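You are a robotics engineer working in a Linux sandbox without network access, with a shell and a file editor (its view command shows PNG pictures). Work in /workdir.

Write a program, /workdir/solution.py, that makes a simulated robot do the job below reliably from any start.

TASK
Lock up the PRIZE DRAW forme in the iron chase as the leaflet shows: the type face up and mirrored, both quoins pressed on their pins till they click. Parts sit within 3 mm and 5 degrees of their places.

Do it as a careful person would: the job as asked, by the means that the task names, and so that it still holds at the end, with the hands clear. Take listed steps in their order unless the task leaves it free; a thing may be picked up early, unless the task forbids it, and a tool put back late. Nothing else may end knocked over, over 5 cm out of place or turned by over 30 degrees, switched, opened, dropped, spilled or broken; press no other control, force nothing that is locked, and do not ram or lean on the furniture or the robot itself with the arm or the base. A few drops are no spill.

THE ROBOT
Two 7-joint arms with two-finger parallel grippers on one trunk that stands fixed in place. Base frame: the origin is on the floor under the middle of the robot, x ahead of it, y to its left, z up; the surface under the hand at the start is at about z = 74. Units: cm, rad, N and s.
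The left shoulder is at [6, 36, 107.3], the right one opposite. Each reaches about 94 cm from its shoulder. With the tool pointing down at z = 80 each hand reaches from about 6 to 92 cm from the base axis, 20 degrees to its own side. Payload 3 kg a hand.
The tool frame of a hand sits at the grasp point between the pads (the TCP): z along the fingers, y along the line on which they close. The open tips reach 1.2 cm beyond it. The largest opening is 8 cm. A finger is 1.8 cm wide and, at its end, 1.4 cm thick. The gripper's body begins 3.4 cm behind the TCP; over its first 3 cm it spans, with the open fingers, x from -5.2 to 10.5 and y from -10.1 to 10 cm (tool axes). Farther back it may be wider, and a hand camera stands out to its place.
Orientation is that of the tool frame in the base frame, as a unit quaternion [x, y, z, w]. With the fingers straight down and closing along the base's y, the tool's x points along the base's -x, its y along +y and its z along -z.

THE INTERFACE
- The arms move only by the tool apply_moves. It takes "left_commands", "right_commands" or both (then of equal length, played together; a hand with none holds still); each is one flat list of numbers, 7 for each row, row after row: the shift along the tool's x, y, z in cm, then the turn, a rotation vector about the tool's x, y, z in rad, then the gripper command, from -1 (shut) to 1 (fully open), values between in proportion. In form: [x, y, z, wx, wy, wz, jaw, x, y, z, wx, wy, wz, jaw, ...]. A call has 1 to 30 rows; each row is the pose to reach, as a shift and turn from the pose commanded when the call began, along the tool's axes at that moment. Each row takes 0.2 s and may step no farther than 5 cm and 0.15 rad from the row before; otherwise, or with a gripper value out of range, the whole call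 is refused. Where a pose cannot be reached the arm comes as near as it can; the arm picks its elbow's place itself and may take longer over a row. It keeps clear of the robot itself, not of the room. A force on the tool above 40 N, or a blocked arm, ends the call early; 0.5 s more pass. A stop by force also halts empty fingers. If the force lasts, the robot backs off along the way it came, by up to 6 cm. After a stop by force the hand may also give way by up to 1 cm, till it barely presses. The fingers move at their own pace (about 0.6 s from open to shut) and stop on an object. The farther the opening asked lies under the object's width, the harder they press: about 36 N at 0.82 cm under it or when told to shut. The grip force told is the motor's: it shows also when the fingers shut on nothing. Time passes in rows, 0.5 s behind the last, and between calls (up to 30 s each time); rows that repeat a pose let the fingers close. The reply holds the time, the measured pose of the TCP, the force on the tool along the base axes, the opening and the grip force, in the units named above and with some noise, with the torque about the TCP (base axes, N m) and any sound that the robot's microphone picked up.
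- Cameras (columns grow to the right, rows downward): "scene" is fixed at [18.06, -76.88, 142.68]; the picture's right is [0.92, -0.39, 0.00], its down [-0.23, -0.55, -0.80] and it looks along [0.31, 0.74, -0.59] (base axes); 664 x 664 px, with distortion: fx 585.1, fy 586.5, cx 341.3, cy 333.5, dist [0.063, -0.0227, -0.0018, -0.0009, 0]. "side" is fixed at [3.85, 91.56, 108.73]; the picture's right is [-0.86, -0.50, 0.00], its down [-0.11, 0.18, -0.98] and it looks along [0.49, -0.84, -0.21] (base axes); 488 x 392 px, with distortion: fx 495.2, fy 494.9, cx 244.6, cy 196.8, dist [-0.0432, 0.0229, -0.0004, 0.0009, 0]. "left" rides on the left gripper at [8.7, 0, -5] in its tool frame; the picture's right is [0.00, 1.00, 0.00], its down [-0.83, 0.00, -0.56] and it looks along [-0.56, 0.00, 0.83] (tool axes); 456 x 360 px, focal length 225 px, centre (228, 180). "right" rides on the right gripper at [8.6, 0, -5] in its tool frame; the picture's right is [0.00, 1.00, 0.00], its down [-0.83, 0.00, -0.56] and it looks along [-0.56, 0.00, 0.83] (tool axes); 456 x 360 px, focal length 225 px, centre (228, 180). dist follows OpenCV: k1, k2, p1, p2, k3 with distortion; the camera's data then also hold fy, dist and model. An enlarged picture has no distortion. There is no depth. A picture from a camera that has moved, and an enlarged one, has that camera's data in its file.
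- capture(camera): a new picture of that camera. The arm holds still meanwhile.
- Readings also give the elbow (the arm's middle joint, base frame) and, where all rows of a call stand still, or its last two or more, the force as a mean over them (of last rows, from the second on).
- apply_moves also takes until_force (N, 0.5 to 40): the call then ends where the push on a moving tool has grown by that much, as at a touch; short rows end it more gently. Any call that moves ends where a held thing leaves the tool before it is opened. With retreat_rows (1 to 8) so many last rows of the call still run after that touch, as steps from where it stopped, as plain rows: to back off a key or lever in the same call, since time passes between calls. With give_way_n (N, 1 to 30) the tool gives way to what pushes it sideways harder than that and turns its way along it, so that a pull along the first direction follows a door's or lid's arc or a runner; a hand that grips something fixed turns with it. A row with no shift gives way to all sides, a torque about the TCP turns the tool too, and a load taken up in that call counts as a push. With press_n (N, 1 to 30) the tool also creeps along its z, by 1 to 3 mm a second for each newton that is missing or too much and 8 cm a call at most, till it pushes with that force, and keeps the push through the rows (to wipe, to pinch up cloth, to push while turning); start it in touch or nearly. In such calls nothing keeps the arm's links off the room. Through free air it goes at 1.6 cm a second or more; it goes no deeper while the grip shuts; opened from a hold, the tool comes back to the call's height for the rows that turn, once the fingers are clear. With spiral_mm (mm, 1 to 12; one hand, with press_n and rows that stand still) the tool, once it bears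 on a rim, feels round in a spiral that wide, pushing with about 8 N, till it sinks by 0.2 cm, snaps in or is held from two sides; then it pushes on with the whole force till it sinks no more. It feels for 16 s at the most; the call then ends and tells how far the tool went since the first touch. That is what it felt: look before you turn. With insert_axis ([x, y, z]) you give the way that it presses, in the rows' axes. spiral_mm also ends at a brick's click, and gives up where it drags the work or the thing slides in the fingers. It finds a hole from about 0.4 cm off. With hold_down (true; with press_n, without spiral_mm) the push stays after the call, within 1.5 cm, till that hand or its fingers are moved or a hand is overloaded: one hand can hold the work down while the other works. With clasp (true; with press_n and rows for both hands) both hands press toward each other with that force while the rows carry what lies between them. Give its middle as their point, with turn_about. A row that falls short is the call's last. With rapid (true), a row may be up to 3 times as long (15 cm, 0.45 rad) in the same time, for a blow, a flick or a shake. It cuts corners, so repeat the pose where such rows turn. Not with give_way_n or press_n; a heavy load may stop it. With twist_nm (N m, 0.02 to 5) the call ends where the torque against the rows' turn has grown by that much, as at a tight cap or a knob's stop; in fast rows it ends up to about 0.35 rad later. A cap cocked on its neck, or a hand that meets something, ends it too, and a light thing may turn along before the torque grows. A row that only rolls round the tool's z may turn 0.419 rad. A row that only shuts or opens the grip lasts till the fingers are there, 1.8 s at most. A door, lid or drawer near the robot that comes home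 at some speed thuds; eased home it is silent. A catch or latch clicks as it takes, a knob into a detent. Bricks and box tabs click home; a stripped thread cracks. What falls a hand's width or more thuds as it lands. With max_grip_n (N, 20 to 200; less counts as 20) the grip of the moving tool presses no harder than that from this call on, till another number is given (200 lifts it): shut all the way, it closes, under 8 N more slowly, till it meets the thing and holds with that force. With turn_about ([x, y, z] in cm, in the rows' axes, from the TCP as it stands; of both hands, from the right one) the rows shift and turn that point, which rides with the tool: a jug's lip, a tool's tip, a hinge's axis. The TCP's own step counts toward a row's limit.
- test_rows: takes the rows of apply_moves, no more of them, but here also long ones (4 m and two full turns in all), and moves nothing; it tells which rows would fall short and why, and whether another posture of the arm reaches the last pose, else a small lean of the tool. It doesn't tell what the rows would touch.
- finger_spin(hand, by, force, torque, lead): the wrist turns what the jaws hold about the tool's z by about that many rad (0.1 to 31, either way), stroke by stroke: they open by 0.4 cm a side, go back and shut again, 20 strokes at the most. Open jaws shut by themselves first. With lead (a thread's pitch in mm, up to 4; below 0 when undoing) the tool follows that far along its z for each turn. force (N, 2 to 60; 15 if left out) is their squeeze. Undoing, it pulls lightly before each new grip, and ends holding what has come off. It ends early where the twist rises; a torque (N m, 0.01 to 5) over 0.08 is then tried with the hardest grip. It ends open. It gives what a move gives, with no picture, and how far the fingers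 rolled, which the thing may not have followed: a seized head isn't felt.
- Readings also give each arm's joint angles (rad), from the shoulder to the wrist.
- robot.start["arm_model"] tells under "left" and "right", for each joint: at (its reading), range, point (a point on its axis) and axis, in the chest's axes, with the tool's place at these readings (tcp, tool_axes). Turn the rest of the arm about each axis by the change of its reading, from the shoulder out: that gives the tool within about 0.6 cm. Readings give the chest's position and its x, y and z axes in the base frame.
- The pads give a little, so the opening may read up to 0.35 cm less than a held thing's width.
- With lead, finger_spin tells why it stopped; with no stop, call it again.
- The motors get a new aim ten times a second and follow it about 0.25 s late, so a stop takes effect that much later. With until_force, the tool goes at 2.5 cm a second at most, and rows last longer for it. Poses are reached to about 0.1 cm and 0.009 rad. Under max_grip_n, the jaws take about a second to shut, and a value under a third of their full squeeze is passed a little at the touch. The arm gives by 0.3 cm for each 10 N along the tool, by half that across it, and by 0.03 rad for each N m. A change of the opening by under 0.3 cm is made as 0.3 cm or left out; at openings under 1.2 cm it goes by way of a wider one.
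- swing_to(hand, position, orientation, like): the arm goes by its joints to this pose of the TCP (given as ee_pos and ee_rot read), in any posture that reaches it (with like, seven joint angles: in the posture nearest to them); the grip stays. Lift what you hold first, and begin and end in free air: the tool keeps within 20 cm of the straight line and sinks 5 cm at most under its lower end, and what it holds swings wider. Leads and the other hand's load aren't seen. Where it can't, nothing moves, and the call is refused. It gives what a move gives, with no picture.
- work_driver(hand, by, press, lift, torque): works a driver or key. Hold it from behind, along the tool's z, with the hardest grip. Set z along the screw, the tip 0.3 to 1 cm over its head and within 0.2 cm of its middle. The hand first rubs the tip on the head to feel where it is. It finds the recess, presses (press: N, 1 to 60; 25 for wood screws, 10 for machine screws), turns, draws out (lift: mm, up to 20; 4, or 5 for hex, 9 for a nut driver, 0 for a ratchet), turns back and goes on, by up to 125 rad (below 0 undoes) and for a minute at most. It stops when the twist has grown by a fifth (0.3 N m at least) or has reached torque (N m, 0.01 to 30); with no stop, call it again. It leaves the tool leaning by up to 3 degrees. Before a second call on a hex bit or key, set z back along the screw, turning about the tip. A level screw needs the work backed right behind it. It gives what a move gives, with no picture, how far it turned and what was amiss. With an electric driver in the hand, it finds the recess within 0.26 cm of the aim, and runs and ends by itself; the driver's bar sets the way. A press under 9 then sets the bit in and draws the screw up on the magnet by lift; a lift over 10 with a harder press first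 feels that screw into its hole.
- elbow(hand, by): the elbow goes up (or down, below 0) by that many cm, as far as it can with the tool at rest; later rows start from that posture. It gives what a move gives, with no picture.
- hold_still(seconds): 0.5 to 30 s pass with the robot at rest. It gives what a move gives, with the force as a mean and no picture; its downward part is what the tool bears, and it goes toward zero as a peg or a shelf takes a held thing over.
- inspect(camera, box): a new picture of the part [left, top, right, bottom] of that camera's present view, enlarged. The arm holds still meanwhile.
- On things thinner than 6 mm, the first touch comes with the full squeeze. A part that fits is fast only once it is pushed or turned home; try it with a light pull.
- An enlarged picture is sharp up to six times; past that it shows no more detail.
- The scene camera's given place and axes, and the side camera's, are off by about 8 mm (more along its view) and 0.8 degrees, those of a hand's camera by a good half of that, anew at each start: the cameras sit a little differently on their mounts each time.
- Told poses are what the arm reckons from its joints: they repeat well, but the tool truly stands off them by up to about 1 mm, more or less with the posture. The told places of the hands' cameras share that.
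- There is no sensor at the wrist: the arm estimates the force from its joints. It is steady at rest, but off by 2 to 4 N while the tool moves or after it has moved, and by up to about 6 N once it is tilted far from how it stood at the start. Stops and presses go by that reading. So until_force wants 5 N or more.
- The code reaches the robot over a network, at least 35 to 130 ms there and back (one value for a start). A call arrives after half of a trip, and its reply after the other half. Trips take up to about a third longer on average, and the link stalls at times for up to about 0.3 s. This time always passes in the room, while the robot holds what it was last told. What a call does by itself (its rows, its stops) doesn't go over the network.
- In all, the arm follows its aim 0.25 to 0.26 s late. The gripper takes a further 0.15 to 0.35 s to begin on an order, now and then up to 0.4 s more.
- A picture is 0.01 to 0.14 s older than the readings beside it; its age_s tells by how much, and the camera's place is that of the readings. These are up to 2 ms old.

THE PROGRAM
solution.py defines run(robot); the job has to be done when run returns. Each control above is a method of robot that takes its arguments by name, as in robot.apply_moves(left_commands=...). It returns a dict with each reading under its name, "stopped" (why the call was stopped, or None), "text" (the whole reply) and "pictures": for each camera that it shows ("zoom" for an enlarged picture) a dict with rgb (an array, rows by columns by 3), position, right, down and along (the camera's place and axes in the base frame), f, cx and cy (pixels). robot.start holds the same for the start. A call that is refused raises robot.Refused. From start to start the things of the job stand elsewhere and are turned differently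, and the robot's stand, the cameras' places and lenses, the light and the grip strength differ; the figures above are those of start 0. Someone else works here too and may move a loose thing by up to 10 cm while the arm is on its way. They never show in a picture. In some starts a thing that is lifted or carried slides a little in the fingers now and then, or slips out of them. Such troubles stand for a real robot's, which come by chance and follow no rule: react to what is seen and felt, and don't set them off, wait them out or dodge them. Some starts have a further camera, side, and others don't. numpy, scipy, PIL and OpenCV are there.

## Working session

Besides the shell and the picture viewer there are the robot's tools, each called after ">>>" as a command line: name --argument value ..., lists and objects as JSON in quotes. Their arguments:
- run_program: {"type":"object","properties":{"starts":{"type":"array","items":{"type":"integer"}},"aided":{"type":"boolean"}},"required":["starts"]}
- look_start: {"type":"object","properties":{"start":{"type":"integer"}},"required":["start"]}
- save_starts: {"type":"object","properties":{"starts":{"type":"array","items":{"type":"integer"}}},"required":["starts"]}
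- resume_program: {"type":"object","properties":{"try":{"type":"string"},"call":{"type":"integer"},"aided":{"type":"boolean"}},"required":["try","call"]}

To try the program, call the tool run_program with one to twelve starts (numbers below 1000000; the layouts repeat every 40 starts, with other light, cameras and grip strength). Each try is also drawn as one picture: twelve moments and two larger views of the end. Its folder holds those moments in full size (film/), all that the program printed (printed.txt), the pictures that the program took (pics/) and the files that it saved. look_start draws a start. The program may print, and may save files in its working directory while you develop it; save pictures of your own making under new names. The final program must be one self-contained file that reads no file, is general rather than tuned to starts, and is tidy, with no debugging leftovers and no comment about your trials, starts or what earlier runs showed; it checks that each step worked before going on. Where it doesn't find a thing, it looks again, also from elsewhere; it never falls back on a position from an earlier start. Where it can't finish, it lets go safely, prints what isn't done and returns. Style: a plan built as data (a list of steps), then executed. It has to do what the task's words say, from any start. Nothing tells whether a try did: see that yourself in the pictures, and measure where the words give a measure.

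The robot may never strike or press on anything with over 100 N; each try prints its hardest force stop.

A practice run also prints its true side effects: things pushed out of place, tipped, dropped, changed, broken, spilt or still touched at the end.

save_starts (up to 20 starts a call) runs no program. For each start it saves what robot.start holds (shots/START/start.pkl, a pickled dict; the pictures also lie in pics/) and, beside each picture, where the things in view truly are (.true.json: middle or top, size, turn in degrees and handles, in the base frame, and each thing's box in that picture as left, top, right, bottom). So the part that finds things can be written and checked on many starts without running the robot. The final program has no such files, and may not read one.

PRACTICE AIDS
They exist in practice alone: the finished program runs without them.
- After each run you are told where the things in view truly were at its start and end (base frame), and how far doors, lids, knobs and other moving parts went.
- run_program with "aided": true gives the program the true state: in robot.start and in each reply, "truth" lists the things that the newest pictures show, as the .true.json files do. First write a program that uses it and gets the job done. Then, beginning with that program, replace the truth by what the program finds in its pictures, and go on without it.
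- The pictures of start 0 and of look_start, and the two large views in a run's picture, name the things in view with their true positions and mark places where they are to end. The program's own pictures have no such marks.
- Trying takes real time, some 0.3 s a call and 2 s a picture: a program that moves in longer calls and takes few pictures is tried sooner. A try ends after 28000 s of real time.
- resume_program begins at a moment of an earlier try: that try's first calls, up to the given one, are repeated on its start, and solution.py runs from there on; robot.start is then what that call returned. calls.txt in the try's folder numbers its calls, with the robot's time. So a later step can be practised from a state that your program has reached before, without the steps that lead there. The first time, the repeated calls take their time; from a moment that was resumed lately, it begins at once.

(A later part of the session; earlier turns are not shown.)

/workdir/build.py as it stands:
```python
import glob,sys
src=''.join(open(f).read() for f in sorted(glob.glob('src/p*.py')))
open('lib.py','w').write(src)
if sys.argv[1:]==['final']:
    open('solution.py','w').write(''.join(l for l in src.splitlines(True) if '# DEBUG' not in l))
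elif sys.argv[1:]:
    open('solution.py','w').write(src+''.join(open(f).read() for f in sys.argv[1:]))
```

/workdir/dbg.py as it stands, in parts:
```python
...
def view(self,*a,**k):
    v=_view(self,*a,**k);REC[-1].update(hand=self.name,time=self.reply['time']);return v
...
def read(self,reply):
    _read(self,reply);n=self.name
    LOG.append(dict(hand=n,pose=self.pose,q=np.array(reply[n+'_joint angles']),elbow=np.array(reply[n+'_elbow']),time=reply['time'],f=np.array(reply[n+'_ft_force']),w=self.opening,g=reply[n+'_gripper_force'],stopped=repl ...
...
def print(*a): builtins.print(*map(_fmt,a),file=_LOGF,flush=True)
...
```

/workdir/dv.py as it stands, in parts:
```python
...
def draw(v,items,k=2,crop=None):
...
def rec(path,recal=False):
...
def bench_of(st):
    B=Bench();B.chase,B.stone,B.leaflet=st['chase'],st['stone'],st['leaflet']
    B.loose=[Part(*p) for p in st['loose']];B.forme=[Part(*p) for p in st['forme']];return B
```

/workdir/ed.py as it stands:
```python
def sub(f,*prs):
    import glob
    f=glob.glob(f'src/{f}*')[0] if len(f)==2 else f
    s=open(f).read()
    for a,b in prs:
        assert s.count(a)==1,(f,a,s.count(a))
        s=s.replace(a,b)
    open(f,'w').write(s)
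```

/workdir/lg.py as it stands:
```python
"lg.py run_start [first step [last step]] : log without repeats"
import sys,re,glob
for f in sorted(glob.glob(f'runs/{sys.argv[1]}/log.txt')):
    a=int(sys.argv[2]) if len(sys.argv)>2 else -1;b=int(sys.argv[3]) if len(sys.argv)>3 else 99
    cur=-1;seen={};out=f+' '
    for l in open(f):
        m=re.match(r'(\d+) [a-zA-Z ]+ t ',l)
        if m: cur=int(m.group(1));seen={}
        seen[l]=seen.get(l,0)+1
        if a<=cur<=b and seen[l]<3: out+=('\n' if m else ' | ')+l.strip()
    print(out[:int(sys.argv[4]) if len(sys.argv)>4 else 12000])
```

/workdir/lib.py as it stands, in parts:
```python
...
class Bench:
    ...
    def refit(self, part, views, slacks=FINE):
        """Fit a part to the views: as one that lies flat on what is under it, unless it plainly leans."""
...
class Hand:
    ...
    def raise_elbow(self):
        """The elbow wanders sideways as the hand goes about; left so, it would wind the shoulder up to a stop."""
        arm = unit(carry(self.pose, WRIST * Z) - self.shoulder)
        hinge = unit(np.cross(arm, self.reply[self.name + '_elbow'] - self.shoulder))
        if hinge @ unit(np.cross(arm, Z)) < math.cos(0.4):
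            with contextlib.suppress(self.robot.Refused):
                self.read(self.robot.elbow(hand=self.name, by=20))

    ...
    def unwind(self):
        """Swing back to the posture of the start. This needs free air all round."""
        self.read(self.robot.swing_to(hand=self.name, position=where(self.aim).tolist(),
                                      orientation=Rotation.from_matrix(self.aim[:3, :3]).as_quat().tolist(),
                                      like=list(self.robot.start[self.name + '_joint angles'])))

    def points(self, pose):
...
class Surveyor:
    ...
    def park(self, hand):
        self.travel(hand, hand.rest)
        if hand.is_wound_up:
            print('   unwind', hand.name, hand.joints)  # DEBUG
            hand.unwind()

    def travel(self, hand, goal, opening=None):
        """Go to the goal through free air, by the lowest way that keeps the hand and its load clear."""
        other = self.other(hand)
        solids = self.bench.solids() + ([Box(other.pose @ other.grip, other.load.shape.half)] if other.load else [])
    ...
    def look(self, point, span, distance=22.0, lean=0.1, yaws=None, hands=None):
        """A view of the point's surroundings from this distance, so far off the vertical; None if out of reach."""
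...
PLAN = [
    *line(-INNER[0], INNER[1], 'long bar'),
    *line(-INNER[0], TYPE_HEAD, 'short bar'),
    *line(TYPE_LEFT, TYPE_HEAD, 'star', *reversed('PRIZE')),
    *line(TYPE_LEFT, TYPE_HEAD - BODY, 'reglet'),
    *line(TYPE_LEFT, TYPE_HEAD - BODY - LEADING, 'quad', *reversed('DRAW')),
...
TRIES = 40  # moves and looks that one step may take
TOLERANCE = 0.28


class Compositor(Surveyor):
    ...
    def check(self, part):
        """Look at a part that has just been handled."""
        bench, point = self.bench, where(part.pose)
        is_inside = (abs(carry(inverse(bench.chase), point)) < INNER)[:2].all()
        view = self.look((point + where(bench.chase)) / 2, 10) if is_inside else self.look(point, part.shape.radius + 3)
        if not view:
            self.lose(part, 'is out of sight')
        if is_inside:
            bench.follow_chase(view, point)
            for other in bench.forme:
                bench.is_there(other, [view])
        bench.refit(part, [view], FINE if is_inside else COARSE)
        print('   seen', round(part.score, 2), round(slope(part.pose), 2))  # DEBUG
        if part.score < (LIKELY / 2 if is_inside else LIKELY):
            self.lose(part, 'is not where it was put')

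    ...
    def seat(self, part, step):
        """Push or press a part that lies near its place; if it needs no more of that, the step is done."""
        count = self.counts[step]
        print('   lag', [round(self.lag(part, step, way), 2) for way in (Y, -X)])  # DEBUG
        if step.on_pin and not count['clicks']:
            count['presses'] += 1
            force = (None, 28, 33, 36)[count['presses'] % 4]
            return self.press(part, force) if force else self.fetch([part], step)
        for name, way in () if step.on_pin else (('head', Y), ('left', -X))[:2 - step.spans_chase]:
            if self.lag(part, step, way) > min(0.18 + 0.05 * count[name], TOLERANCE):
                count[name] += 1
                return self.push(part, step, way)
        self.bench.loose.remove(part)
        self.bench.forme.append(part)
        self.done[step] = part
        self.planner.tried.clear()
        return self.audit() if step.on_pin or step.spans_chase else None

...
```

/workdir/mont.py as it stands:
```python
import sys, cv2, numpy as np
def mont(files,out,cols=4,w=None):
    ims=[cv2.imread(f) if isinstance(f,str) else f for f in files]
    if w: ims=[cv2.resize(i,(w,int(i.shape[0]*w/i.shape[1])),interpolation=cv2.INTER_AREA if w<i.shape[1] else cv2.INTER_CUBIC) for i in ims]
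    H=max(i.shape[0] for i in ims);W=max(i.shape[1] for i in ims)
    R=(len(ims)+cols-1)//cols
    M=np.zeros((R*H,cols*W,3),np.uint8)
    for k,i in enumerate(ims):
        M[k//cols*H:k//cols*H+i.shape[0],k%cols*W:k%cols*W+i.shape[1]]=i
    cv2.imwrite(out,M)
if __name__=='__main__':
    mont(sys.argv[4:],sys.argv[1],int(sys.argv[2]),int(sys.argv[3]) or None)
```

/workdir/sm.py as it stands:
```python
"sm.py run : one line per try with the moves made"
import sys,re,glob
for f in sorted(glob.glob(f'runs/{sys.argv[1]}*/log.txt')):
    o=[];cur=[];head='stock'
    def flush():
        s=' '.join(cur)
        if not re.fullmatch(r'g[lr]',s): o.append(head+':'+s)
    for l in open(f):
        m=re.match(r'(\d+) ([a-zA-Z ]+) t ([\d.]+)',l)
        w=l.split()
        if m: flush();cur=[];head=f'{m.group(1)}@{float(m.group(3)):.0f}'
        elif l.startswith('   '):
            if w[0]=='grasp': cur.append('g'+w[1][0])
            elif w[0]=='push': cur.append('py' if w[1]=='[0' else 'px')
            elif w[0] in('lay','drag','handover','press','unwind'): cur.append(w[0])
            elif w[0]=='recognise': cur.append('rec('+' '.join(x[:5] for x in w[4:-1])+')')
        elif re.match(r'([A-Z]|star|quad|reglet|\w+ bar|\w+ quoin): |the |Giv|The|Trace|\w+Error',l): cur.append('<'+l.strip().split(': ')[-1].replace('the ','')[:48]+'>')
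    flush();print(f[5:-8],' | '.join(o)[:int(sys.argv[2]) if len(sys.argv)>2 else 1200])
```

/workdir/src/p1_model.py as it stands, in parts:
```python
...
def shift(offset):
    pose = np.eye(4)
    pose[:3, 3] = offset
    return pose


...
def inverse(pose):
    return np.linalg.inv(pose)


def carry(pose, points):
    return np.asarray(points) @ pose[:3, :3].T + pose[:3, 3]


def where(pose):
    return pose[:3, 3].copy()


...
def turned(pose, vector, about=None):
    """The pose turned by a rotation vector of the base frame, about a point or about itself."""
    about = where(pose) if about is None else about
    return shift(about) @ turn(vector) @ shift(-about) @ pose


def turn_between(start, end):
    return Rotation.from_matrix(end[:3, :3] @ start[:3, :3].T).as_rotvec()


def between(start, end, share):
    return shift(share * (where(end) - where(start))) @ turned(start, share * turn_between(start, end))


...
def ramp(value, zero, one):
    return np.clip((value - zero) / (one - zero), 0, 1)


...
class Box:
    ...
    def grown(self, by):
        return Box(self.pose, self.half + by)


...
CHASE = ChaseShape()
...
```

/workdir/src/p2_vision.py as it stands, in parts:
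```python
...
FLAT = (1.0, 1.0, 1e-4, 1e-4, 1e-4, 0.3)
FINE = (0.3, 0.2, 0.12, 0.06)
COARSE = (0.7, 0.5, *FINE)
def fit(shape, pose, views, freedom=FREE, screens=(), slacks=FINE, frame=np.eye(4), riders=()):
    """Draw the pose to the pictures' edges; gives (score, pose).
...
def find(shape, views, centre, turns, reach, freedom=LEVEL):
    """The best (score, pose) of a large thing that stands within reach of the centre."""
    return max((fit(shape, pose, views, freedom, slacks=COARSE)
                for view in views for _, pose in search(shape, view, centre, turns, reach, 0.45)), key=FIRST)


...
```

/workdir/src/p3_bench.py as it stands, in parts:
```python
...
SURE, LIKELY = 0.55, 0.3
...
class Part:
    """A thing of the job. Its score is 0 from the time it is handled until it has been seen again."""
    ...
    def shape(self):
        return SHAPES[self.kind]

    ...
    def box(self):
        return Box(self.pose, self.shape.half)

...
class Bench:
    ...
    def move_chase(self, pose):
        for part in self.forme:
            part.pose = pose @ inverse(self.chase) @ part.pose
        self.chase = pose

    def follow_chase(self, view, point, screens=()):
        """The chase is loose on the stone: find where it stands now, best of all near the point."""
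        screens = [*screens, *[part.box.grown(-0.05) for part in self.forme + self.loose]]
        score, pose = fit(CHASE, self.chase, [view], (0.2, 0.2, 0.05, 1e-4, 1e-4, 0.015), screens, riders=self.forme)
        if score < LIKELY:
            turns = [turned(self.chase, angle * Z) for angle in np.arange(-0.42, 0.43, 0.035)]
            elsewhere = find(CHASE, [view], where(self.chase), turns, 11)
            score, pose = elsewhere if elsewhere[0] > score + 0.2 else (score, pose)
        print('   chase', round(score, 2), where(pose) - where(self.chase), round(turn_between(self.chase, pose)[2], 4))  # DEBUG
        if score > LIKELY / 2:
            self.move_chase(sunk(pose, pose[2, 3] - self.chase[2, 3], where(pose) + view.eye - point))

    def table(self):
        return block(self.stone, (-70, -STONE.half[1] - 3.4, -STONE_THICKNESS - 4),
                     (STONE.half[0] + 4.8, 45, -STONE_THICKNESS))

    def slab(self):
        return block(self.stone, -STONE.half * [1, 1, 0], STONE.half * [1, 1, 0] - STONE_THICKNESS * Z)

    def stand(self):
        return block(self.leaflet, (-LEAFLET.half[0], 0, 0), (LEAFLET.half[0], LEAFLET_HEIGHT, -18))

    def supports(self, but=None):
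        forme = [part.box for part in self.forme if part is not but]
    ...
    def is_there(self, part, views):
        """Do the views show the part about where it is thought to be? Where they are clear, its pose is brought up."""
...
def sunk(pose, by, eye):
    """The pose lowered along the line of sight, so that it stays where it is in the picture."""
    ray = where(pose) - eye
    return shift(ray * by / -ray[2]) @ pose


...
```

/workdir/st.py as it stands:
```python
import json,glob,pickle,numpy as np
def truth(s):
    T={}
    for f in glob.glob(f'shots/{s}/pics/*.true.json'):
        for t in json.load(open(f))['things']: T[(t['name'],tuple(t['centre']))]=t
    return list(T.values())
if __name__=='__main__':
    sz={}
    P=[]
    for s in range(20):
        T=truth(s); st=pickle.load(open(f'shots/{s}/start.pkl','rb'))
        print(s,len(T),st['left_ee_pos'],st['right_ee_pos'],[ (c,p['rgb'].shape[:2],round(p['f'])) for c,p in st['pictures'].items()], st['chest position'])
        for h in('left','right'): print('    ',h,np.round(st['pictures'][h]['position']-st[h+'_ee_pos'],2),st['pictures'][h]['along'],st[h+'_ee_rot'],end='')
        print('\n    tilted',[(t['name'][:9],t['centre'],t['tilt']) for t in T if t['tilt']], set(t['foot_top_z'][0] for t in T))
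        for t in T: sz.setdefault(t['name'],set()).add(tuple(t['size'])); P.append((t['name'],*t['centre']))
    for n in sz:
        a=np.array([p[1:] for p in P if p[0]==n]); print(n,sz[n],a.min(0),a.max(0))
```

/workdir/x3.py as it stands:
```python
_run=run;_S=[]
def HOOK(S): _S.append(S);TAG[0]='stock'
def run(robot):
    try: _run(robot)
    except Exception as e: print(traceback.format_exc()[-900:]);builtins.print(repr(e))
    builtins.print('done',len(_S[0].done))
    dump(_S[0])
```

```bash
cd /workdir && cat > e.py <<'E'
from ed import sub
import re
s=open('src/p3_bench.py').read()
a=s.index("    def follow_chase(");b=s.index("    def table(self)")
s=s[:a]+'''    def follow_chase(self, view, point, screens=()):
        """The chase is loose on the stone: find where it stands now, best of all near the point.

        The parts in it steady the fit; a second fit to its walls alone keeps it from drifting against them.
        """
        def fitted(pose, with_forme=True):
            forme = [Part(part.kind, pose @ inverse(self.chase) @ part.pose) for part in self.forme]
            hiding = [*screens, *[part.box.grown(-0.05) for part in forme + self.loose]]
            score, pose = fit(CHASE, pose, [view], NUDGED, hiding, riders=forme * with_forme)
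            return score, sunk(pose, pose[2, 3] - self.chase[2, 3], where(pose) + view.eye - point)

        score, pose = fitted(self.chase)
        if score < LIKELY:
            turns = [turned(self.chase, angle * Z) for angle in np.arange(-0.42, 0.43, 0.035)]
            elsewhere = fitted(find(CHASE, [view], where(self.chase), turns, 11)[1])
            score, pose = elsewhere if elsewhere[0] > score + 0.25 else (score, pose)
        print('   chase', round(score, 2), where(pose) - where(self.chase), round(turn_between(self.chase, pose)[2], 4))  # DEBUG
        if score > LIKELY / 2:
            self.move_chase(pose)
            score, pose = fitted(pose, with_forme=False)
            self.chase = between(self.chase, pose, 0.4 * ramp(score, LIKELY, 0.7))

'''+s[b:]
open('src/p3_bench.py','w').write(s)
sub('p2',("FINE = (0.3","NUDGED = (0.2, 0.2, 0.05, 1e-4, 1e-4, 0.015)\nFINE = (0.3"))
sub('p4',("""        self.read(self.robot.swing_to(hand=self.name, position=where(self.aim).tolist(),
                                      orientation=Rotation.from_matrix(self.aim[:3, :3]).as_quat().tolist(),
                                      like=list(self.robot.start[self.name + '_joint angles'])))
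""","""        self.raise_elbow()
        with contextlib.suppress(self.robot.Refused):
            self.read(self.robot.swing_to(hand=self.name, position=where(self.aim).tolist(),
                                          orientation=Rotation.from_matrix(self.aim[:3, :3]).as_quat().tolist(),
                                          like=list(self.robot.start[self.name + '_joint angles'])))
"""))
sub('p5',("""        self.travel(hand, hand.rest)
        if hand.is_wound_up:
            print('   unwind', hand.name, hand.joints)  # DEBUG
            hand.unwind()
""","""        if hand.is_wound_up:
            self.travel(hand, shift(13 * X) @ hand.rest)  # there the upper arm stands upright and turns in place
            print('   unwind', hand.name, hand.joints)  # DEBUG
            hand.unwind()
            print('   ->', hand.joints)  # DEBUG
        self.travel(hand, hand.rest)
"""))
sub('p7',("""self.look((point + where(bench.chase)) / 2, 10) if is_inside else self.look(point, part.shape.radius + 3)""",
"""self.look(*((0.3 * point + 0.7 * where(bench.chase), 11.5) if is_inside else (point, part.shape.radius + 3)))"""),
("min(0.18 + 0.05 * count[name], TOLERANCE)","min(0.18 + 0.05 * count[name], SLACK)"),
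("TOLERANCE = 0.28\n","SLACK = 0.45  # the most that the quoins can take up\n"))
E
python e.py && python build.py dbg.py x3.py && cat > t_ch.py <<'E'
"replay the check views through follow_chase and the refits"
from dv import *
import io,contextlib
def one(path):
    V,B,R=rec(path);out=[];B=bench_of(R['snap']['1'])
    for k in range(1,18):
        vs=[v for v in V if v.tag==str(k) and v.d['opening']>7.5]
        if not vs: break
        N=bench_of(R['snap'].get(str(k+1),R['state']));v=vs[-1];B.loose=N.loose+N.forme[k:]
        with contextlib.redirect_stdout(io.StringIO()):
            for _ in range(2):
                B.follow_chase(v,carry(B.chase,PLAN[k].place))
                for p in B.forme+N.forme[k:]: B.is_there(p,[v])
        B.forme+=N.forme[k:]
        d=np.array([np.r_[where(inverse(B.chase)@p.pose)-st.place,st.place[0]] for p,st in zip(B.forme,PLAN) if p.shape.relief or k<2])
        out.append('%d:(%+.0f %+.0f %+.0f)'%(k,*100*d.mean(0)[:2],1000*np.polyfit(d[:,3],d[:,1],1)[0] if k>4 else 0))
    return path+' '+' '.join(out)
if __name__=='__main__':
    from multiprocessing import Pool
    cv2.setNumThreads(1)
    for r in Pool(2).imap(one,[f.split('/')[1] for a in sys.argv[1:] for f in sorted(glob.glob(f'runs/{a}*/R.pkl'))]): print(r,flush=True)
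E
time python t_ch.py 017 015_start[026]
```

```text
017_start10 1:(+4 -6 +0) 2:(+3 -4 +0) 3:(+8 -8 +0) 4:(+14 -8 +0) 5:(+1 -12 -1) 6:(-1 -10 -3) 7:(-3 -7 +2) 8:(+0 -1 -2) 9:(+2 -1 +0)
017_start12 1:(-0 -9 +0) 2:(+11 -12 +0) 3:(-2 -11 +0) 4:(+4 -12 +0) 5:(+4 -10 +0) 6:(+5 -11 +1) 7:(+2 -11 +0) 8:(+1 -8 +2) 9:(-2 -9 -1) 10:(-1 -8 +1) 11:(+0 -7 +1) 12:(+3 -8 +0) 13:(+4 -8 +0) 14:(+5 -6 +0) 15:(+3 -2 +0) 16:(+2 -1 -0) 17:(+2 -1 -1)
017_start15 1:(+5 -2 +0) 2:(+1 -2 +0) 3:(-2 -2 +0) 4:(-5 -4 +0) 5:(-6 -8 -6) 6:(-7 -6 +0) 7:(-7 -6 +1) 8:(-6 -2 +2) 9:(-6 -1 +2) 10:(+1 +0 +5) 11:(+5 +2 +4) 12:(-5 +1 +3) 13:(-5 -3 +2) 14:(-4 -3 +2) 15:(-4 +1 -0) 16:(-3 -0 +0) 17:(-2 +0 -2)
017_start3 1:(+7 -5 +0) 2:(+4 -0 +0) 3:(+3 -1 +0) 4:(+9 -3 +0) 5:(-1 -5 -6) 6:(-4 -4 +2) 7:(-2 -4 +0) 8:(-5 -2 +2) 9:(+1 +2 +2) 10:(+2 +1 +3) 11:(+2 +1 +2) 12:(-2 -0 +0) 13:(-3 -0 -2) 14:(+2 -3 +1) 15:(+1 -2 +1) 16:(+1 -0 +1) 17:(+3 -3 -0)
017_start7 1:(+5 -7 +0) 2:(+3 -1 +0) 3:(+3 -4 +0) 4:(+4 -3 +0) 5:(+3 -0 +2) 6:(+6 -1 -0) 7:(-1 -1 +0) 8:(-2 -1 -0) 9:(+3 +2 +0) 10:(+2 +1 +2) 11:(+0 +0 +2) 12:(-4 +1 -0) 13:(-3 -0 -1) 14:(-3 -3 -0) 15:(-1 -2 -1) 16:(-1 -1 -0) 17:(+3 -3 -3)
015_start0 1:(+6 -8 +0) 2:(+6 -6 +0) 3:(+3 -3 +0) 4:(+6 -3 +0) 5:(+3 -7 -4) 6:(-1 -5 -2) 7:(-1 -5 -4) 8:(-0 -4 -1) 9:(-2 -3 +1) 10:(-1 -4 -1) 11:(+0 -4 +0) 12:(+2 -6 -1) 13:(+1 -4 +1) 14:(+2 -3 +1) 15:(+2 -1 +1) 16:(+2 -1 -1) 17:(+3 -2 -1)
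015_start2 1:(+5 -5 +0) 2:(+2 -6 +0) 3:(-2 -6 +0) 4:(+4 -7 +0) 5:(+4 -6 +0) 6:(-1 -7 +0) 7:(-1 -8 -2) 8:(-2 -5 -0) 9:(+0 -1 +1) 10:(+0 -2 +3) 11:(+1 -2 +1) 12:(+1 -2 +1) 13:(-0 -2 +0) 14:(+2 -4 -1) 15:(+1 -3 -1) 16:(+2 -4 -3) 17:(+1 -2 -1)
015_start6 1:(+12 +5 +0) 2:(+10 -5 +0) 3:(+6 -11 +0) 4:(+8 -4 +0) 5:(+10 -5 -3) 6:(-0 -4 -2) 7:(-2 -2 -0) 8:(+1 -3 -2) 9:(+4 +2 -0) 10:(+4 +1 +2) 11:(+3 +1 +0) 12:(+0 +1 -1) 13:(-0 +0 -1) 14:(+2 -2 -1) 15:(+2 -2 -1) 16:(+0 -1 -0) 17:(+2 -0 -2)
real	0m26.752s
user	0m48.813s
sys	0m1.616s
```

>>> run_program --starts '[10,14,16,5,8]'

```text
start 10: the program ran to its end; ended at 979 s after 520 calls; force stops 0; side effects: none; picture: runs/018_start10/film.png
truly, at the start (base frame, cm): letter p block middle [73.1, 41.5, 76.4], turned -90.0 degrees; letter r block middle [45.1, 39.1, 76.2], turned -59.0 degrees; letter i block middle [75.6, 34.8, 76.4], turned 134.0 degrees; letter z block middle [62.7, 54.1, 76.0], turned -136.0 degrees; letter e block middle [44.0, 21.5, 75.7], turned -170.0 degrees; star ornament middle [67.5, 33.7, 76.4], turned 5.0 degrees; letter d block middle [57.3, 43.8, 76.4], turned 3.0 degrees; letter r block middle [71.4, 51.1, 76.4], turned -54.0 degrees; letter a block middle [46.8, 52.9, 76.4], turned -120.0 degrees; letter w block middle [65.3, 41.5, 76.4], turned -90.0 degrees; metal quad middle [75.3, 28.5, 76.0], turned -123.0 degrees; long furniture bar middle [60.7, -4.3, 76.0], turned -169.0 degrees; long furniture bar middle [63.2, -10.3, 76.0], turned 0.0 degrees; thin reglet middle [44.0, 1.0, 74.6], turned -90.0 degrees; short furniture bar middle [75.3, -24.5, 76.0], turned 120.0 degrees; short furniture bar middle [59.2, -20.8, 76.0], turned -3.0 degrees
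truly, at the end (base frame, cm): letter p block middle [64.2, 7.7, 76.8], turned -90.0 degrees; letter r block middle [57.8, 11.3, 76.8], turned -90.0 degrees; letter i block middle [64.2, 13.4, 76.8], turned -90.0 degrees; letter z block middle [64.2, 15.8, 76.8], turned -90.0 degrees; letter e block middle [64.2, 18.6, 76.8], turned -90.0 degrees; star ornament middle [64.2, 21.9, 76.8], turned -90.0 degrees; letter d block middle [57.8, 7.9, 76.8], turned -90.0 degrees; letter r block middle [64.2, 10.9, 76.8], turned -90.0 degrees; letter a block middle [57.8, 14.8, 76.8], turned -90.0 degrees; letter w block middle [57.8, 19.1, 76.8], turned -90.0 degrees; metal quad middle [57.8, 22.8, 76.4], turned -90.0 degrees; long furniture bar middle [67.6, 14.1, 76.4], turned 90.0 degrees; long furniture bar middle [54.4, 14.0, 76.4], turned 90.0 degrees; thin reglet middle [61.0, 15.0, 76.4], turned -90.0 degrees; short furniture bar middle [61.0, 5.0, 76.4], turned 90.0 degrees; short furniture bar middle [61.0, 25.0, 76.4], turned -90.0 degrees
done 18

start 14: the program ran to its end; ended at 1009 s after 516 calls; force stops 0; side effects: none; picture: runs/018_start14/film.png
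truly, at the start (base frame, cm): letter p block middle [76.6, 46.7, 76.4], turned -120.0 degrees; letter r block middle [43.1, 28.4, 75.6], turned -12.0 degrees; letter i block middle [53.8, 35.9, 76.4], turned -55.0 degrees; letter z block middle [71.7, 32.6, 76.4], turned -91.0 degrees; letter e block middle [46.0, 42.6, 76.4], turned 85.0 degrees; star ornament middle [65.3, 34.5, 76.4], turned -90.0 degrees; letter d block middle [57.5, 41.5, 76.4], turned -90.0 degrees; letter r block middle [74.5, 54.5, 75.8], turned 100.0 degrees; letter a block middle [49.7, 48.5, 76.4], turned -90.0 degrees; letter w block middle [58.2, 52.4, 76.4], turned 172.0 degrees; metal quad middle [43.1, 18.5, 75.1], turned 0.0 degrees; long furniture bar middle [63.2, -5.5, 76.0], turned 0.0 degrees; long furniture bar middle [63.2, -10.3, 76.0], turned 0.0 degrees; thin reglet middle [65.7, -14.9, 76.0], turned 0.0 degrees; short furniture bar middle [71.5, -20.6, 76.0], turned -91.0 degrees; short furniture bar middle [51.6, -24.0, 76.0], turned 29.0 degrees
truly, at the end (base frame, cm): letter p block middle [64.1, 7.9, 76.8], turned -90.0 degrees; letter r block middle [57.8, 11.5, 76.8], turned -90.0 degrees; letter i block middle [64.1, 13.6, 76.8], turned 90.0 degrees; letter z block middle [64.1, 16.0, 76.8], turned -90.0 degrees; letter e block middle [64.1, 18.8, 76.8], turned -90.0 degrees; star ornament middle [64.2, 22.1, 76.8], turned -90.0 degrees; letter d block middle [57.8, 8.1, 76.8], turned -90.0 degrees; letter r block middle [64.1, 11.1, 76.8], turned -90.0 degrees; letter a block middle [57.8, 15.0, 76.8], turned -90.0 degrees; letter w block middle [57.8, 19.3, 76.8], turned -90.0 degrees; metal quad middle [57.8, 23.0, 76.4], turned 90.0 degrees; long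 furniture bar middle [54.4, 14.3, 76.4], turned 90.0 degrees; long furniture bar middle [67.5, 14.2, 76.4], turned -90.0 degrees; thin reglet middle [61.0, 15.2, 76.4], turned 90.0 degrees; short furniture bar middle [60.9, 5.3, 76.4], turned 90.0 degrees; short furniture bar middle [61.0, 25.2, 76.4], turned 90.0 degrees
done 18

start 16: the program ran to its end; ended at 966 s after 494 calls; force stops 0; side effects: none; picture: runs/018_start16/film.png
truly, at the start (base frame, cm): letter p block middle [72.5, 36.1, 76.4], turned 117.0 degrees; letter r block middle [44.7, 27.2, 76.1], turned 135.0 degrees; letter i block middle [44.8, 16.7, 76.1], turned 106.0 degrees; letter z block middle [62.9, 40.0, 76.4], turned 24.0 degrees; letter e block middle [74.9, 46.1, 75.3], turned 80.0 degrees; star ornament middle [52.5, 29.8, 76.4], turned 25.0 degrees; letter d block middle [56.5, 40.2, 76.4], turned -145.0 degrees; letter r block middle [74.9, 12.4, 76.4], turned -167.0 degrees; letter a block middle [44.7, 36.0, 76.1], turned 29.0 degrees; letter w block middle [62.1, 32.4, 76.4], turned -167.0 degrees; metal quad middle [67.2, 24.3, 76.0], turned 99.0 degrees; long furniture bar middle [61.9, -14.8, 76.0], turned -169.0 degrees; long furniture bar middle [70.4, -21.0, 76.0], turned 178.0 degrees; thin reglet middle [65.7, -24.9, 76.0], turned 0.0 degrees; short furniture bar middle [70.0, -32.5, 76.0], turned -135.0 degrees; short furniture bar middle [54.4, -30.0, 76.0], turned -90.0 degrees
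truly, at the end (base frame, cm): letter p block middle [64.2, -2.4, 76.8], turned -90.0 degrees; letter r block middle [57.9, 1.2, 76.8], turned -90.0 degrees; letter i block middle [64.2, 3.4, 76.8], turned -90.0 degrees; letter z block middle [64.2, 5.7, 76.8], turned -90.0 degrees; letter e block middle [64.2, 8.5, 76.8], turned -90.0 degrees; star ornament middle [64.2, 11.9, 76.8], turned -90.0 degrees; letter d block middle [57.9, -2.2, 76.8], turned -90.0 degrees; letter r block middle [64.2, 0.8, 76.8], turned -90.0 degrees; letter a block middle [57.9, 4.7, 76.8], turned -90.0 degrees; letter w block middle [57.9, 9.1, 76.8], turned -90.0 degrees; metal quad middle [57.9, 12.7, 76.4], turned -90.0 degrees; long furniture bar middle [67.6, 4.0, 76.4], turned -90.0 degrees; long furniture bar middle [54.5, 4.0, 76.4], turned -90.0 degrees; thin reglet middle [61.0, 5.0, 76.4], turned 90.0 degrees; short furniture bar middle [61.0, -5.0, 76.4], turned 90.0 degrees; short furniture bar middle [61.0, 14.9, 76.4], turned 90.0 degrees
done 18

start 5: the program ran to its end; ended at 822 s after 453 calls; force stops 0; side effects: none; picture: runs/018_start5/film.png
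truly, at the start (base frame, cm): letter p block middle [68.1, 31.5, 76.4], turned -90.0 degrees; letter r block middle [44.7, 24.5, 76.4], turned -90.0 degrees; letter i block middle [69.4, 19.9, 76.4], turned 64.0 degrees; letter z block middle [54.0, 43.7, 76.2], turned 155.0 degrees; letter e block middle [61.8, 38.1, 76.4], turned 60.0 degrees; star ornament middle [60.3, 24.5, 76.4], turned -90.0 degrees; letter d block middle [52.9, 30.1, 76.4], turned -104.0 degrees; letter r block middle [73.1, 39.9, 75.9], turned -155.0 degrees; letter a block middle [39.5, 16.6, 76.0], turned 27.0 degrees; letter w block middle [43.0, 30.4, 76.4], turned 98.0 degrees; metal quad middle [51.4, 21.9, 76.0], turned 144.0 degrees; long furniture bar middle [50.9, -16.4, 76.0], turned 4.0 degrees; long furniture bar middle [58.2, -20.3, 76.0], turned 0.0 degrees; thin reglet middle [67.9, -23.4, 76.0], turned -2.0 degrees; short furniture bar middle [61.2, -35.4, 75.9], turned 56.0 degrees; short furniture bar middle [46.8, -31.7, 76.0], turned -64.0 degrees
truly, at the end (base frame, cm): letter p block middle [59.2, -2.3, 76.8], turned -90.0 degrees; letter r block middle [59.2, 0.9, 76.8], turned -90.0 degrees; letter i block middle [59.2, 3.4, 76.8], turned 90.0 degrees; letter z block middle [59.2, 5.8, 76.8], turned -90.0 degrees; letter e block middle [59.2, 8.6, 76.8], turned -90.0 degrees; star ornament middle [59.2, 11.9, 76.8], turned -90.0 degrees; letter d block middle [52.9, -2.1, 76.8], turned -90.0 degrees; letter r block middle [52.8, 1.3, 76.8], turned -90.0 degrees; letter a block middle [52.8, 4.8, 76.8], turned -90.0 degrees; letter w block middle [52.8, 9.1, 76.8], turned -90.0 degrees; metal quad middle [52.8, 12.8, 76.4], turned -90.0 degrees; long furniture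 bar middle [62.6, 4.1, 76.4], turned -90.0 degrees; long furniture bar middle [49.4, 4.1, 76.4], turned 90.0 degrees; thin reglet middle [56.0, 5.0, 76.4], turned 90.0 degrees; short furniture bar middle [56.0, -4.9, 76.4], turned 90.0 degrees; short furniture bar middle [56.0, 15.0, 76.4], turned -90.0 degrees
done 18

start 8: the program ran to its end; ended at 980 s after 539 calls; force stops 0; side effects: none; picture: runs/018_start8/film.png
truly, at the start (base frame, cm): letter p block middle [73.2, 29.8, 76.4], turned 139.0 degrees; letter r block middle [57.0, 43.8, 76.1], turned -1.0 degrees; letter i block middle [55.4, 21.7, 76.4], turned -49.0 degrees; letter z block middle [65.3, 38.5, 76.4], turned -90.0 degrees; letter e block middle [46.0, 30.4, 76.4], turned 72.0 degrees; star ornament middle [66.0, 22.3, 76.4], turned 83.0 degrees; letter d block middle [46.6, 21.4, 76.4], turned -67.0 degrees; letter r block middle [49.6, 37.4, 76.4], turned -10.0 degrees; letter a block middle [61.8, 32.4, 76.4], turned 147.0 degrees; letter w block middle [54.3, 28.2, 76.4], turned -171.0 degrees; metal quad middle [74.2, 18.2, 76.0], turned 126.0 degrees; long furniture bar middle [59.4, -34.1, 76.0], turned 0.0 degrees; long furniture bar middle [63.2, -20.3, 76.0], turned 0.0 degrees; thin reglet middle [65.7, -24.9, 76.0], turned 0.0 degrees; short furniture bar middle [77.3, -31.9, 75.9], turned -143.0 degrees; short furniture bar middle [54.4, -30.0, 76.0], turned -90.0 degrees
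truly, at the end (base frame, cm): letter p block middle [64.2, -2.3, 76.8], turned -90.0 degrees; letter r block middle [57.8, 1.3, 76.8], turned -90.0 degrees; letter i block middle [64.2, 3.5, 76.8], turned -90.0 degrees; letter z block middle [64.2, 5.8, 76.8], turned -90.0 degrees; letter e block middle [64.2, 8.6, 76.8], turned -90.0 degrees; star ornament middle [64.2, 12.0, 76.8], turned -90.0 degrees; letter d block middle [57.8, -2.1, 76.8], turned -90.0 degrees; letter r block middle [64.2, 0.9, 76.8], turned -90.0 degrees; letter a block middle [57.8, 4.8, 76.8], turned -90.0 degrees; letter w block middle [57.8, 9.2, 76.8], turned -90.0 degrees; metal quad middle [57.8, 12.8, 76.4], turned -90.0 degrees; long furniture bar middle [54.4, 4.1, 76.4], turned 90.0 degrees; long furniture bar middle [67.6, 4.1, 76.4], turned -90.0 degrees; thin reglet middle [61.0, 5.1, 76.4], turned 90.0 degrees; short furniture bar middle [61.0, -4.9, 76.4], turned -90.0 degrees; short furniture bar middle [61.0, 15.0, 76.4], turned -90.0 degrees
done 18
```

```bash
cd /workdir; python sm.py 018 1800
```

```text
018_start10 stock:rec(regle 0.758 False) rec(short quoin 0.971 True) | 0@151:gl py | 1@196:gl px | 4@289:gl py px | 5@333:gl px | 8@425:<reglet cannot be taken as it seems to lie> rec(regle 0.769 False) drag gl handover py | 9@550:gl px | 11@614:gl px | 12@652:gl px | 13@695:gl <held thing left tool; commanded pose is now meas> rec(D 0.722 True) gl px | 14@780:gr py | 16@856:gl press | 17@903:gr press <short quoin is not where it was put> rec(short quoin 0.908 True) <The forme is locked up.>
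018_start14 stock:rec(R 0.792 True) rec(quad 0.375 True) rec(R 0.819 False) rec(quad 0.624 False) | 0@163:gl py | 1@214:gl px | 5@329:gl px | 8@428:gr py | 9@472:gl unwind lay unwind gl px | 11@620:gl px | 12@660:gr lay gr <a closer look shows how R truly lies> gl px | 13@772:gl px | 14@814:gr drag | 15@862:gr py | 16@910:gl press | 17@954:gr press <The forme is locked up.>
018_start16 stock:rec(short quoin 0.96 False) rec(E 0.756 False) | 0@146:gr py | 1@209:gr px | 3@283:gl lay gl | 5@367:gr px | 6@423:gl py | 7@464:gl px | 8@507:gr py | 9@548:gl px | 11@618:gl px | 12@656:gr px | 13@705:gl px | 14@748:gr drag | 16@829:gr press | 17@872:gr lay gr press <The forme is locked up.>
018_start5 stock:rec(R 0.836 True) | 0@113:gr py | 1@162:gr px | 4@260:gl px | 5@306:gl px | 8@387:gr py | 9@428:gl px | 11@506:gr px | 12@554:gl px | 13@597:gl px | 14@636:gr drag | 15@678:gl py | 16@729:gl press | 17@770:gr press <The forme is locked up.>
018_start8 stock:rec(R 0.806 True) | 0@118:gr py | 1@163:gr px | 3@236:gl py | 4@277:gl <Z is not square between fingers> rec(Z 0.851 True) gl px | 5@348:gl px | 6@398:gl <held thing left tool; commanded pose is now meas> rec(R 0.878 True) gl | 7@464:gl <held thing left tool; commanded pose is now meas> rec(P 0.845 True) gl px | 8@537:gr py | 9@578:gl px | 11@643:gl px | 12@685:gl <held thing left tool; commanded pose is now meas> rec(R 0.861 True) gl px | 13@772:gr px | 14@818:gr drag | 16@894:gr press | 17@935:gr press <The forme is locked up.>
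```

```bash
cd /workdir && python lg.py 018_start10 16 17 2500; python lg.py 018_start14 9 9 1200; grep -h -A1 -E '^   (press)' runs/018*/log.txt | grep -v '^--' | tr '\n' ' ' | cut -c1-1500; grep -h 'seen' runs/018*/log.txt | awk '{print $2}' | sort -n | head -12 | tr '\n' ' '; grep -h '   chase' runs/018*/log.txt | awk '{print $2}' | sort -n | head -12 | tr '\n' ' '; grep -h '   audit' runs/018*/log.txt | awk '{print $2}' | tr '\n' ' '
```

```text
runs/018_start10/log.txt 
16 long quoin t 856.2 pic 122 | grasp left [0 0 1.53] lean 0 open 3.5 | hover 0.98 [0.01 0.01 -0.02] 0 | rival 0.822 | width -0.02 | in hand 0.96 0.96 [-0.08 -0.06 0.08] [-0.01] | chase 0.78 [-0.09 -0.02 0] 0.0027 | landing [0 0 0.29] | chase 0.79 [0.02 0.1 0] 0.001 | seen 0.87 0 | lag [0.03 0.03] | touch [0.04 -7.48 3.53] | press [0.02 -7.54 3.39] snap | chase 0.79 [-0.01 0.05 0] 0.0015 | seen 0.9 0 | lag [0 0.05] | chase 0.79 [0.02 -0.02 0] -0.001 | chase 0.84 [-0.03 -0.11 0] -0.0017 | audit 0.097
17 short quoin t 903.4 pic 128 | grasp right [0 0 1.53] lean 0 open 3.5 | hover 0.98 [0.02 -0.01 -0.03] 0 | rival 0.699 | width -0.06 | in hand 0.9 0.9 [-0.1 0.01 -0.03] [-0.03] | chase 0.73 [0.16 0 0] -0.0065 | landing [0 0 0.41] | chase 0.62 [-0.07 -0.01 0] 0.0018 | seen 0.15 0 | lag [-0.02 0.05] | touch [11.14 1.01 3.5] | press [11.14 0.98 3.36] snap | chase 0.71 [0 0.03 0] -0.0007 | seen 0.06 0 | short quoin: the short quoin is not where it was put | recognise [61.01 2.91 76.56] short quoin 0.908 True 4.92e-07 | lag [-0.01 -0.03] | chase 0.69 [-0.03 -0.04 0] -0.0003 | chase 0.78 [0.06 0 0] -0.0004 | audit 0.14 | The forme is locked up.
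runs/018_start14/log.txt 
9 quad t 472.2 pic 80 | grasp left [1.06 0 0.45] lean 0.38 open 6.78 | hover 0.6 [0.17 -0.12 -0.04] 0 | rival 0 | width -0.08 | unwind left [-1.28 -0.234 0.988 2.21 0.227 1.07 -1.21] | -> [-0.024 -0.129 -0.211 2.21 -0.026 1.06 -1.02] | lay left [49.26 -16.02 76.46] 0.35 0.841 | in hand 0.99 0.99 [-0.1 0 0.1] [-0.07] | unwind left [0.998 -0.347 -1.15 2.2 -0.361 1.11 -0.766] | -> [0.003 -0.134 -0.236 2.21 -0.033 1.05 -1.02] | seen 0.97 0 | grasp left [0 0 0.79] lean 0 open 3.99 | hover 0.84 [0.09 -0.08 0.02] 0 | rival 0.268 | width -0.05 | in hand 0.34 0.34 [-0.01 -0.01 -0.08] [0] | chase 0.9 [0.05 0.05 0] 0.0065 | landing [1.8 0.16 0.18] | chase 0.85 [0.03 -0.02 0] -0.0024 | seen 0.89 0 | lag [0.08 1.86] | push [-1 0 0] left 0 [-4 -2.18 1.6] 1.6 | chase 0.86 [0.01 -0.01 0] -0.0003 | seen 0.85 0 | lag [0.1 0.02]
   press [0.02 -7.54 3.39] snap    chase 0.79 [-0.01 0.05 0] 0.0015    press [11.14 0.98 3.36] snap    chase 0.71 [0 0.03 0] -0.0007    press [-0.04 -7.47 3.44] snap    chase 0.78 [0 -0.01 0] 0.0001    press [11.08 0.97 3.4] snap    chase 0.77 [0 0.03 0] -0    press [-0.06 -7.38 3.44] snap    chase 0.82 [0.03 0.01 0] -0.0002    press [11.07 1.04 3.41] None    chase 0.82 [0 0 0] 0.0004    press [-0.06 -7.47 3.42] snap    chase 0.81 [0.01 -0.01 0] -0.0005    press [11.03 0.93 3.45] snap    chase 0.8 [0 -0.01 0] -0.0002    press [0 -7.42 3.38] snap    chase 0.78 [0.01 0.03 0] -0.0002    press [11.09 0.91 3.36] None    chase 0.76 [0.02 0.02 0] 0.0012 
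0.06 0.15 0.54 0.54 0.57 0.59 0.61 0.61 0.61 0.61 0.62 0.63 0.2 0.21 0.31 0.32 0.45 0.51 0.54 0.55 0.56 0.58 0.58 0.6 0.174 0.299 0.112 0.097 0.14 0.0465 0.0853 0.0657 0.156 0.0918 0.19 0.124 0.182 0.0725 0.0819 0.0666 0.124 0.0628 0.102 0.0806 0.0954 
```

View /workdir/runs/018_start10/film.png

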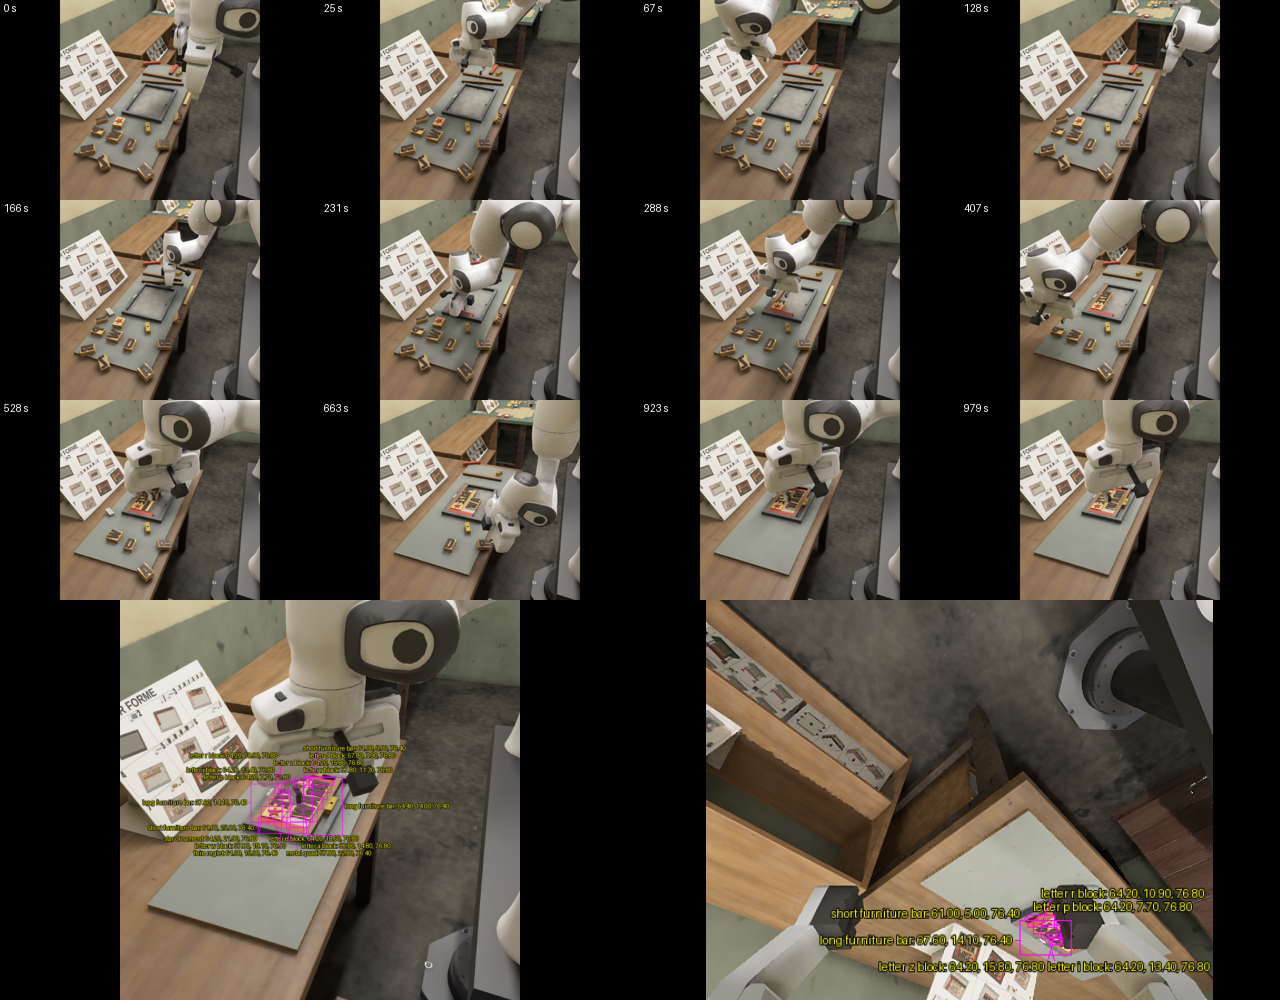

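```bash
cd /workdir && cat > e.py <<'E'
from dv import *
V,B,R=rec('018_start10')
vs=[v for v in V if v.tag=='17']
cv2.imwrite('o.png',np.hstack([draw(v,[(B.forme[-1].shape,B.forme[-1].pose)],1) for v in vs[2:4]+vs[-1:]]))
E
python e.py; grep -B6 -E '   chase 0.(2|3)' runs/018*/log.txt | cut -d/ -f2- | sed 's/log.txt//' | tr '\n' '|' | sed 's/018_start//g; s/  */ /g' | cut -c1-1800
```

```text
10/- hover 0.9 [-0.03 0.01 0.02] 0|10/- rival 0.662|10/- width -0.1|10/- in hand 0.73 0.73 [-0.15 -0.05 -0.01] [0.01]|10/- chase 0.68 [-0.07 -0.23 0] -0.0012|10/- landing [-0.16 0.16 0.37]|10/: chase 0.32 [0.01 0.18 0] 0.0014|--|14/- hover 0.99 [0 0.02 0] 0|14/- rival 0.311|14/- width -0.07|14/- in hand 0.95 0.95 [-0.04 0.01 -0.02] [0]|14/- chase 0.75 [-0.11 0.05 0] -0.005|14/- landing [-0.16 -1.6 0.22]|14/: chase 0.31 [0.02 -0.01 0] 0.0007|--|16/- lag [0.02 0.01]|16/- touch [0 -7.36 3.59]|16/- press [-0.06 -7.38 3.44] snap|16/- chase 0.82 [0.03 0.01 0] -0.0002|16/- seen 0.9 0|16/- lag [0.02 -0]|16/: chase 0.21 [-0.03 -0.01 0] -0.0008|--|8/- lag [0.02 -0.07]|8/- touch [-0.04 -7.42 3.5]|8/- press [0 -7.42 3.38] snap|8/- chase 0.78 [0.01 0.03 0] -0.0002|8/- seen 0.82 0|8/- lag [-0.01 -0.02]|8/: chase 0.2 [0 -0.01 0] -0.0001|
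```

View /workdir/o.png

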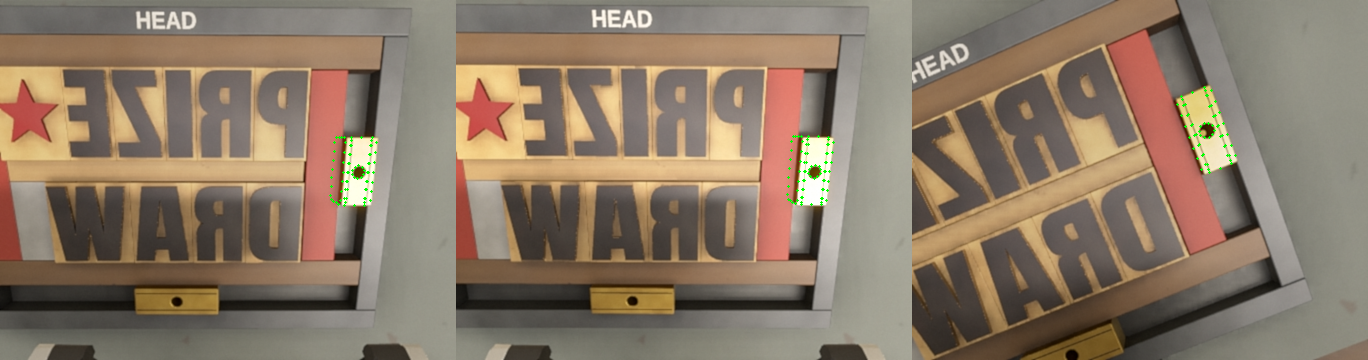

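```bash
cd /workdir && python - <<'E'
from ed import sub
sub('p2',("(name == 'maple')","(name in ('maple', 'brass'))"))
E
python build.py dbg.py x3.py; cat > e.py <<'E'
from dv import *
V,B,R=rec('018_start10')
print([round(B.refit(B.forme[-1],[v]).score,2) for v in [v for v in V if v.tag=='17'][2:4]])
ims=[]
for path,k,i in(('018_start16',16,-2),('018_start8',16,-2)):
    V,B,R=rec(path)
    v=[v for v in V if v.tag==str(k)][i];B=bench_of(R['snap'][str(k+1)])
    print(v.grey,[(p.kind,round(B.refit(p,[v]).score,2)) for p in B.forme])
    ims.append(v.rgb[...,::-1])
cv2.imwrite('o.png',np.hstack(ims))
E
python e.py
```

```text
[0.58, 0.39]
[4.655 0.084 0.132] [('long bar', 0.75), ('short bar', 0.94), ('star', 0.87), ('E', 0.77), ('Z', 0.8), ('I', 0.83), ('R', 0.23), ('P', 0.0), ('reglet', 0.79), ('quad', 0.79), ('W', 0.8), ('A', 0.69), ('R', 0.78), ('D', 0.3), ('short bar', 0.0), ('long bar', 0.94), ('long quoin', 0.75)]
[4.67  0.08  0.139] [('long bar', 0.74), ('short bar', 0.95), ('star', 0.87), ('E', 0.76), ('Z', 0.77), ('I', 0.76), ('R', 0.19), ('P', 0.0), ('reglet', 0.74), ('quad', 0.83), ('W', 0.78), ('A', 0.66), ('R', 0.76), ('D', 0.29), ('short bar', 0.0), ('long bar', 0.95), ('long quoin', 0.82)]
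```

View /workdir/o.png

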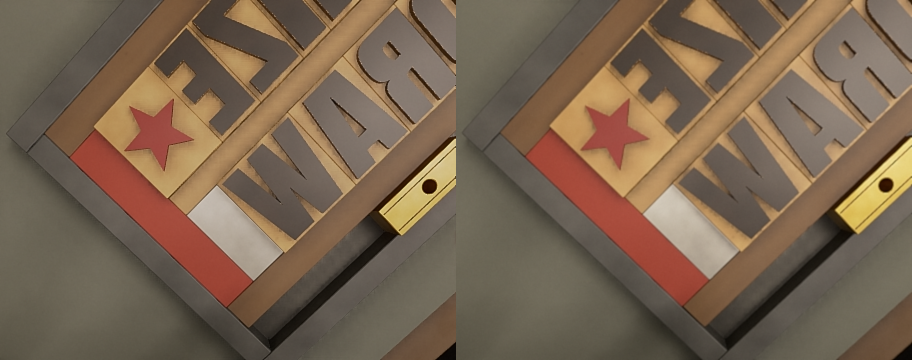

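```bash
cd /workdir && python - <<'E'
from ed import sub
sub('p3',("part.box.grown(-0.05) for part in forme","part.box.grown([-0.05, -0.05, -0.2]) for part in forme"))
E
python build.py dbg.py x3.py; python t_ch.py 018_start[58]
```

```text
018_start5 1:(+7 -5 +0) 2:(+1 -2 +0) 3:(-2 -2 +0) 4:(-5 -1 +0) 5:(-5 -4 -7) 6:(-5 -3 -6) 7:(-6 -3 -1) 8:(-2 -1 +2) 9:(+1 +3 +1) 10:(-2 +3 +2) 11:(+3 -2 -2) 12:(-4 +0 -0) 13:(-7 +1 -0) 14:(-1 -1 +2) 15:(+1 -1 -1) 16:(+0 +1 +0) 17:(+5 -2 +0)
018_start8 1:(+4 -6 +0) 2:(+5 -13 +0) 3:(+5 -11 +0) 4:(+4 -6 +0) 5:(+4 -5 +4) 6:(+2 -6 +4) 7:(-2 -7 +2) 8:(-1 -2 -1) 9:(-1 -3 +0) 10:(+1 -4 -2) 11:(+1 -4 -1) 12:(+3 -4 -3) 13:(+5 -6 -0) 14:(+2 -3 -1) 15:(+2 -2 -1) 16:(+2 -2 -2) 17:(+2 -2 -3)
```

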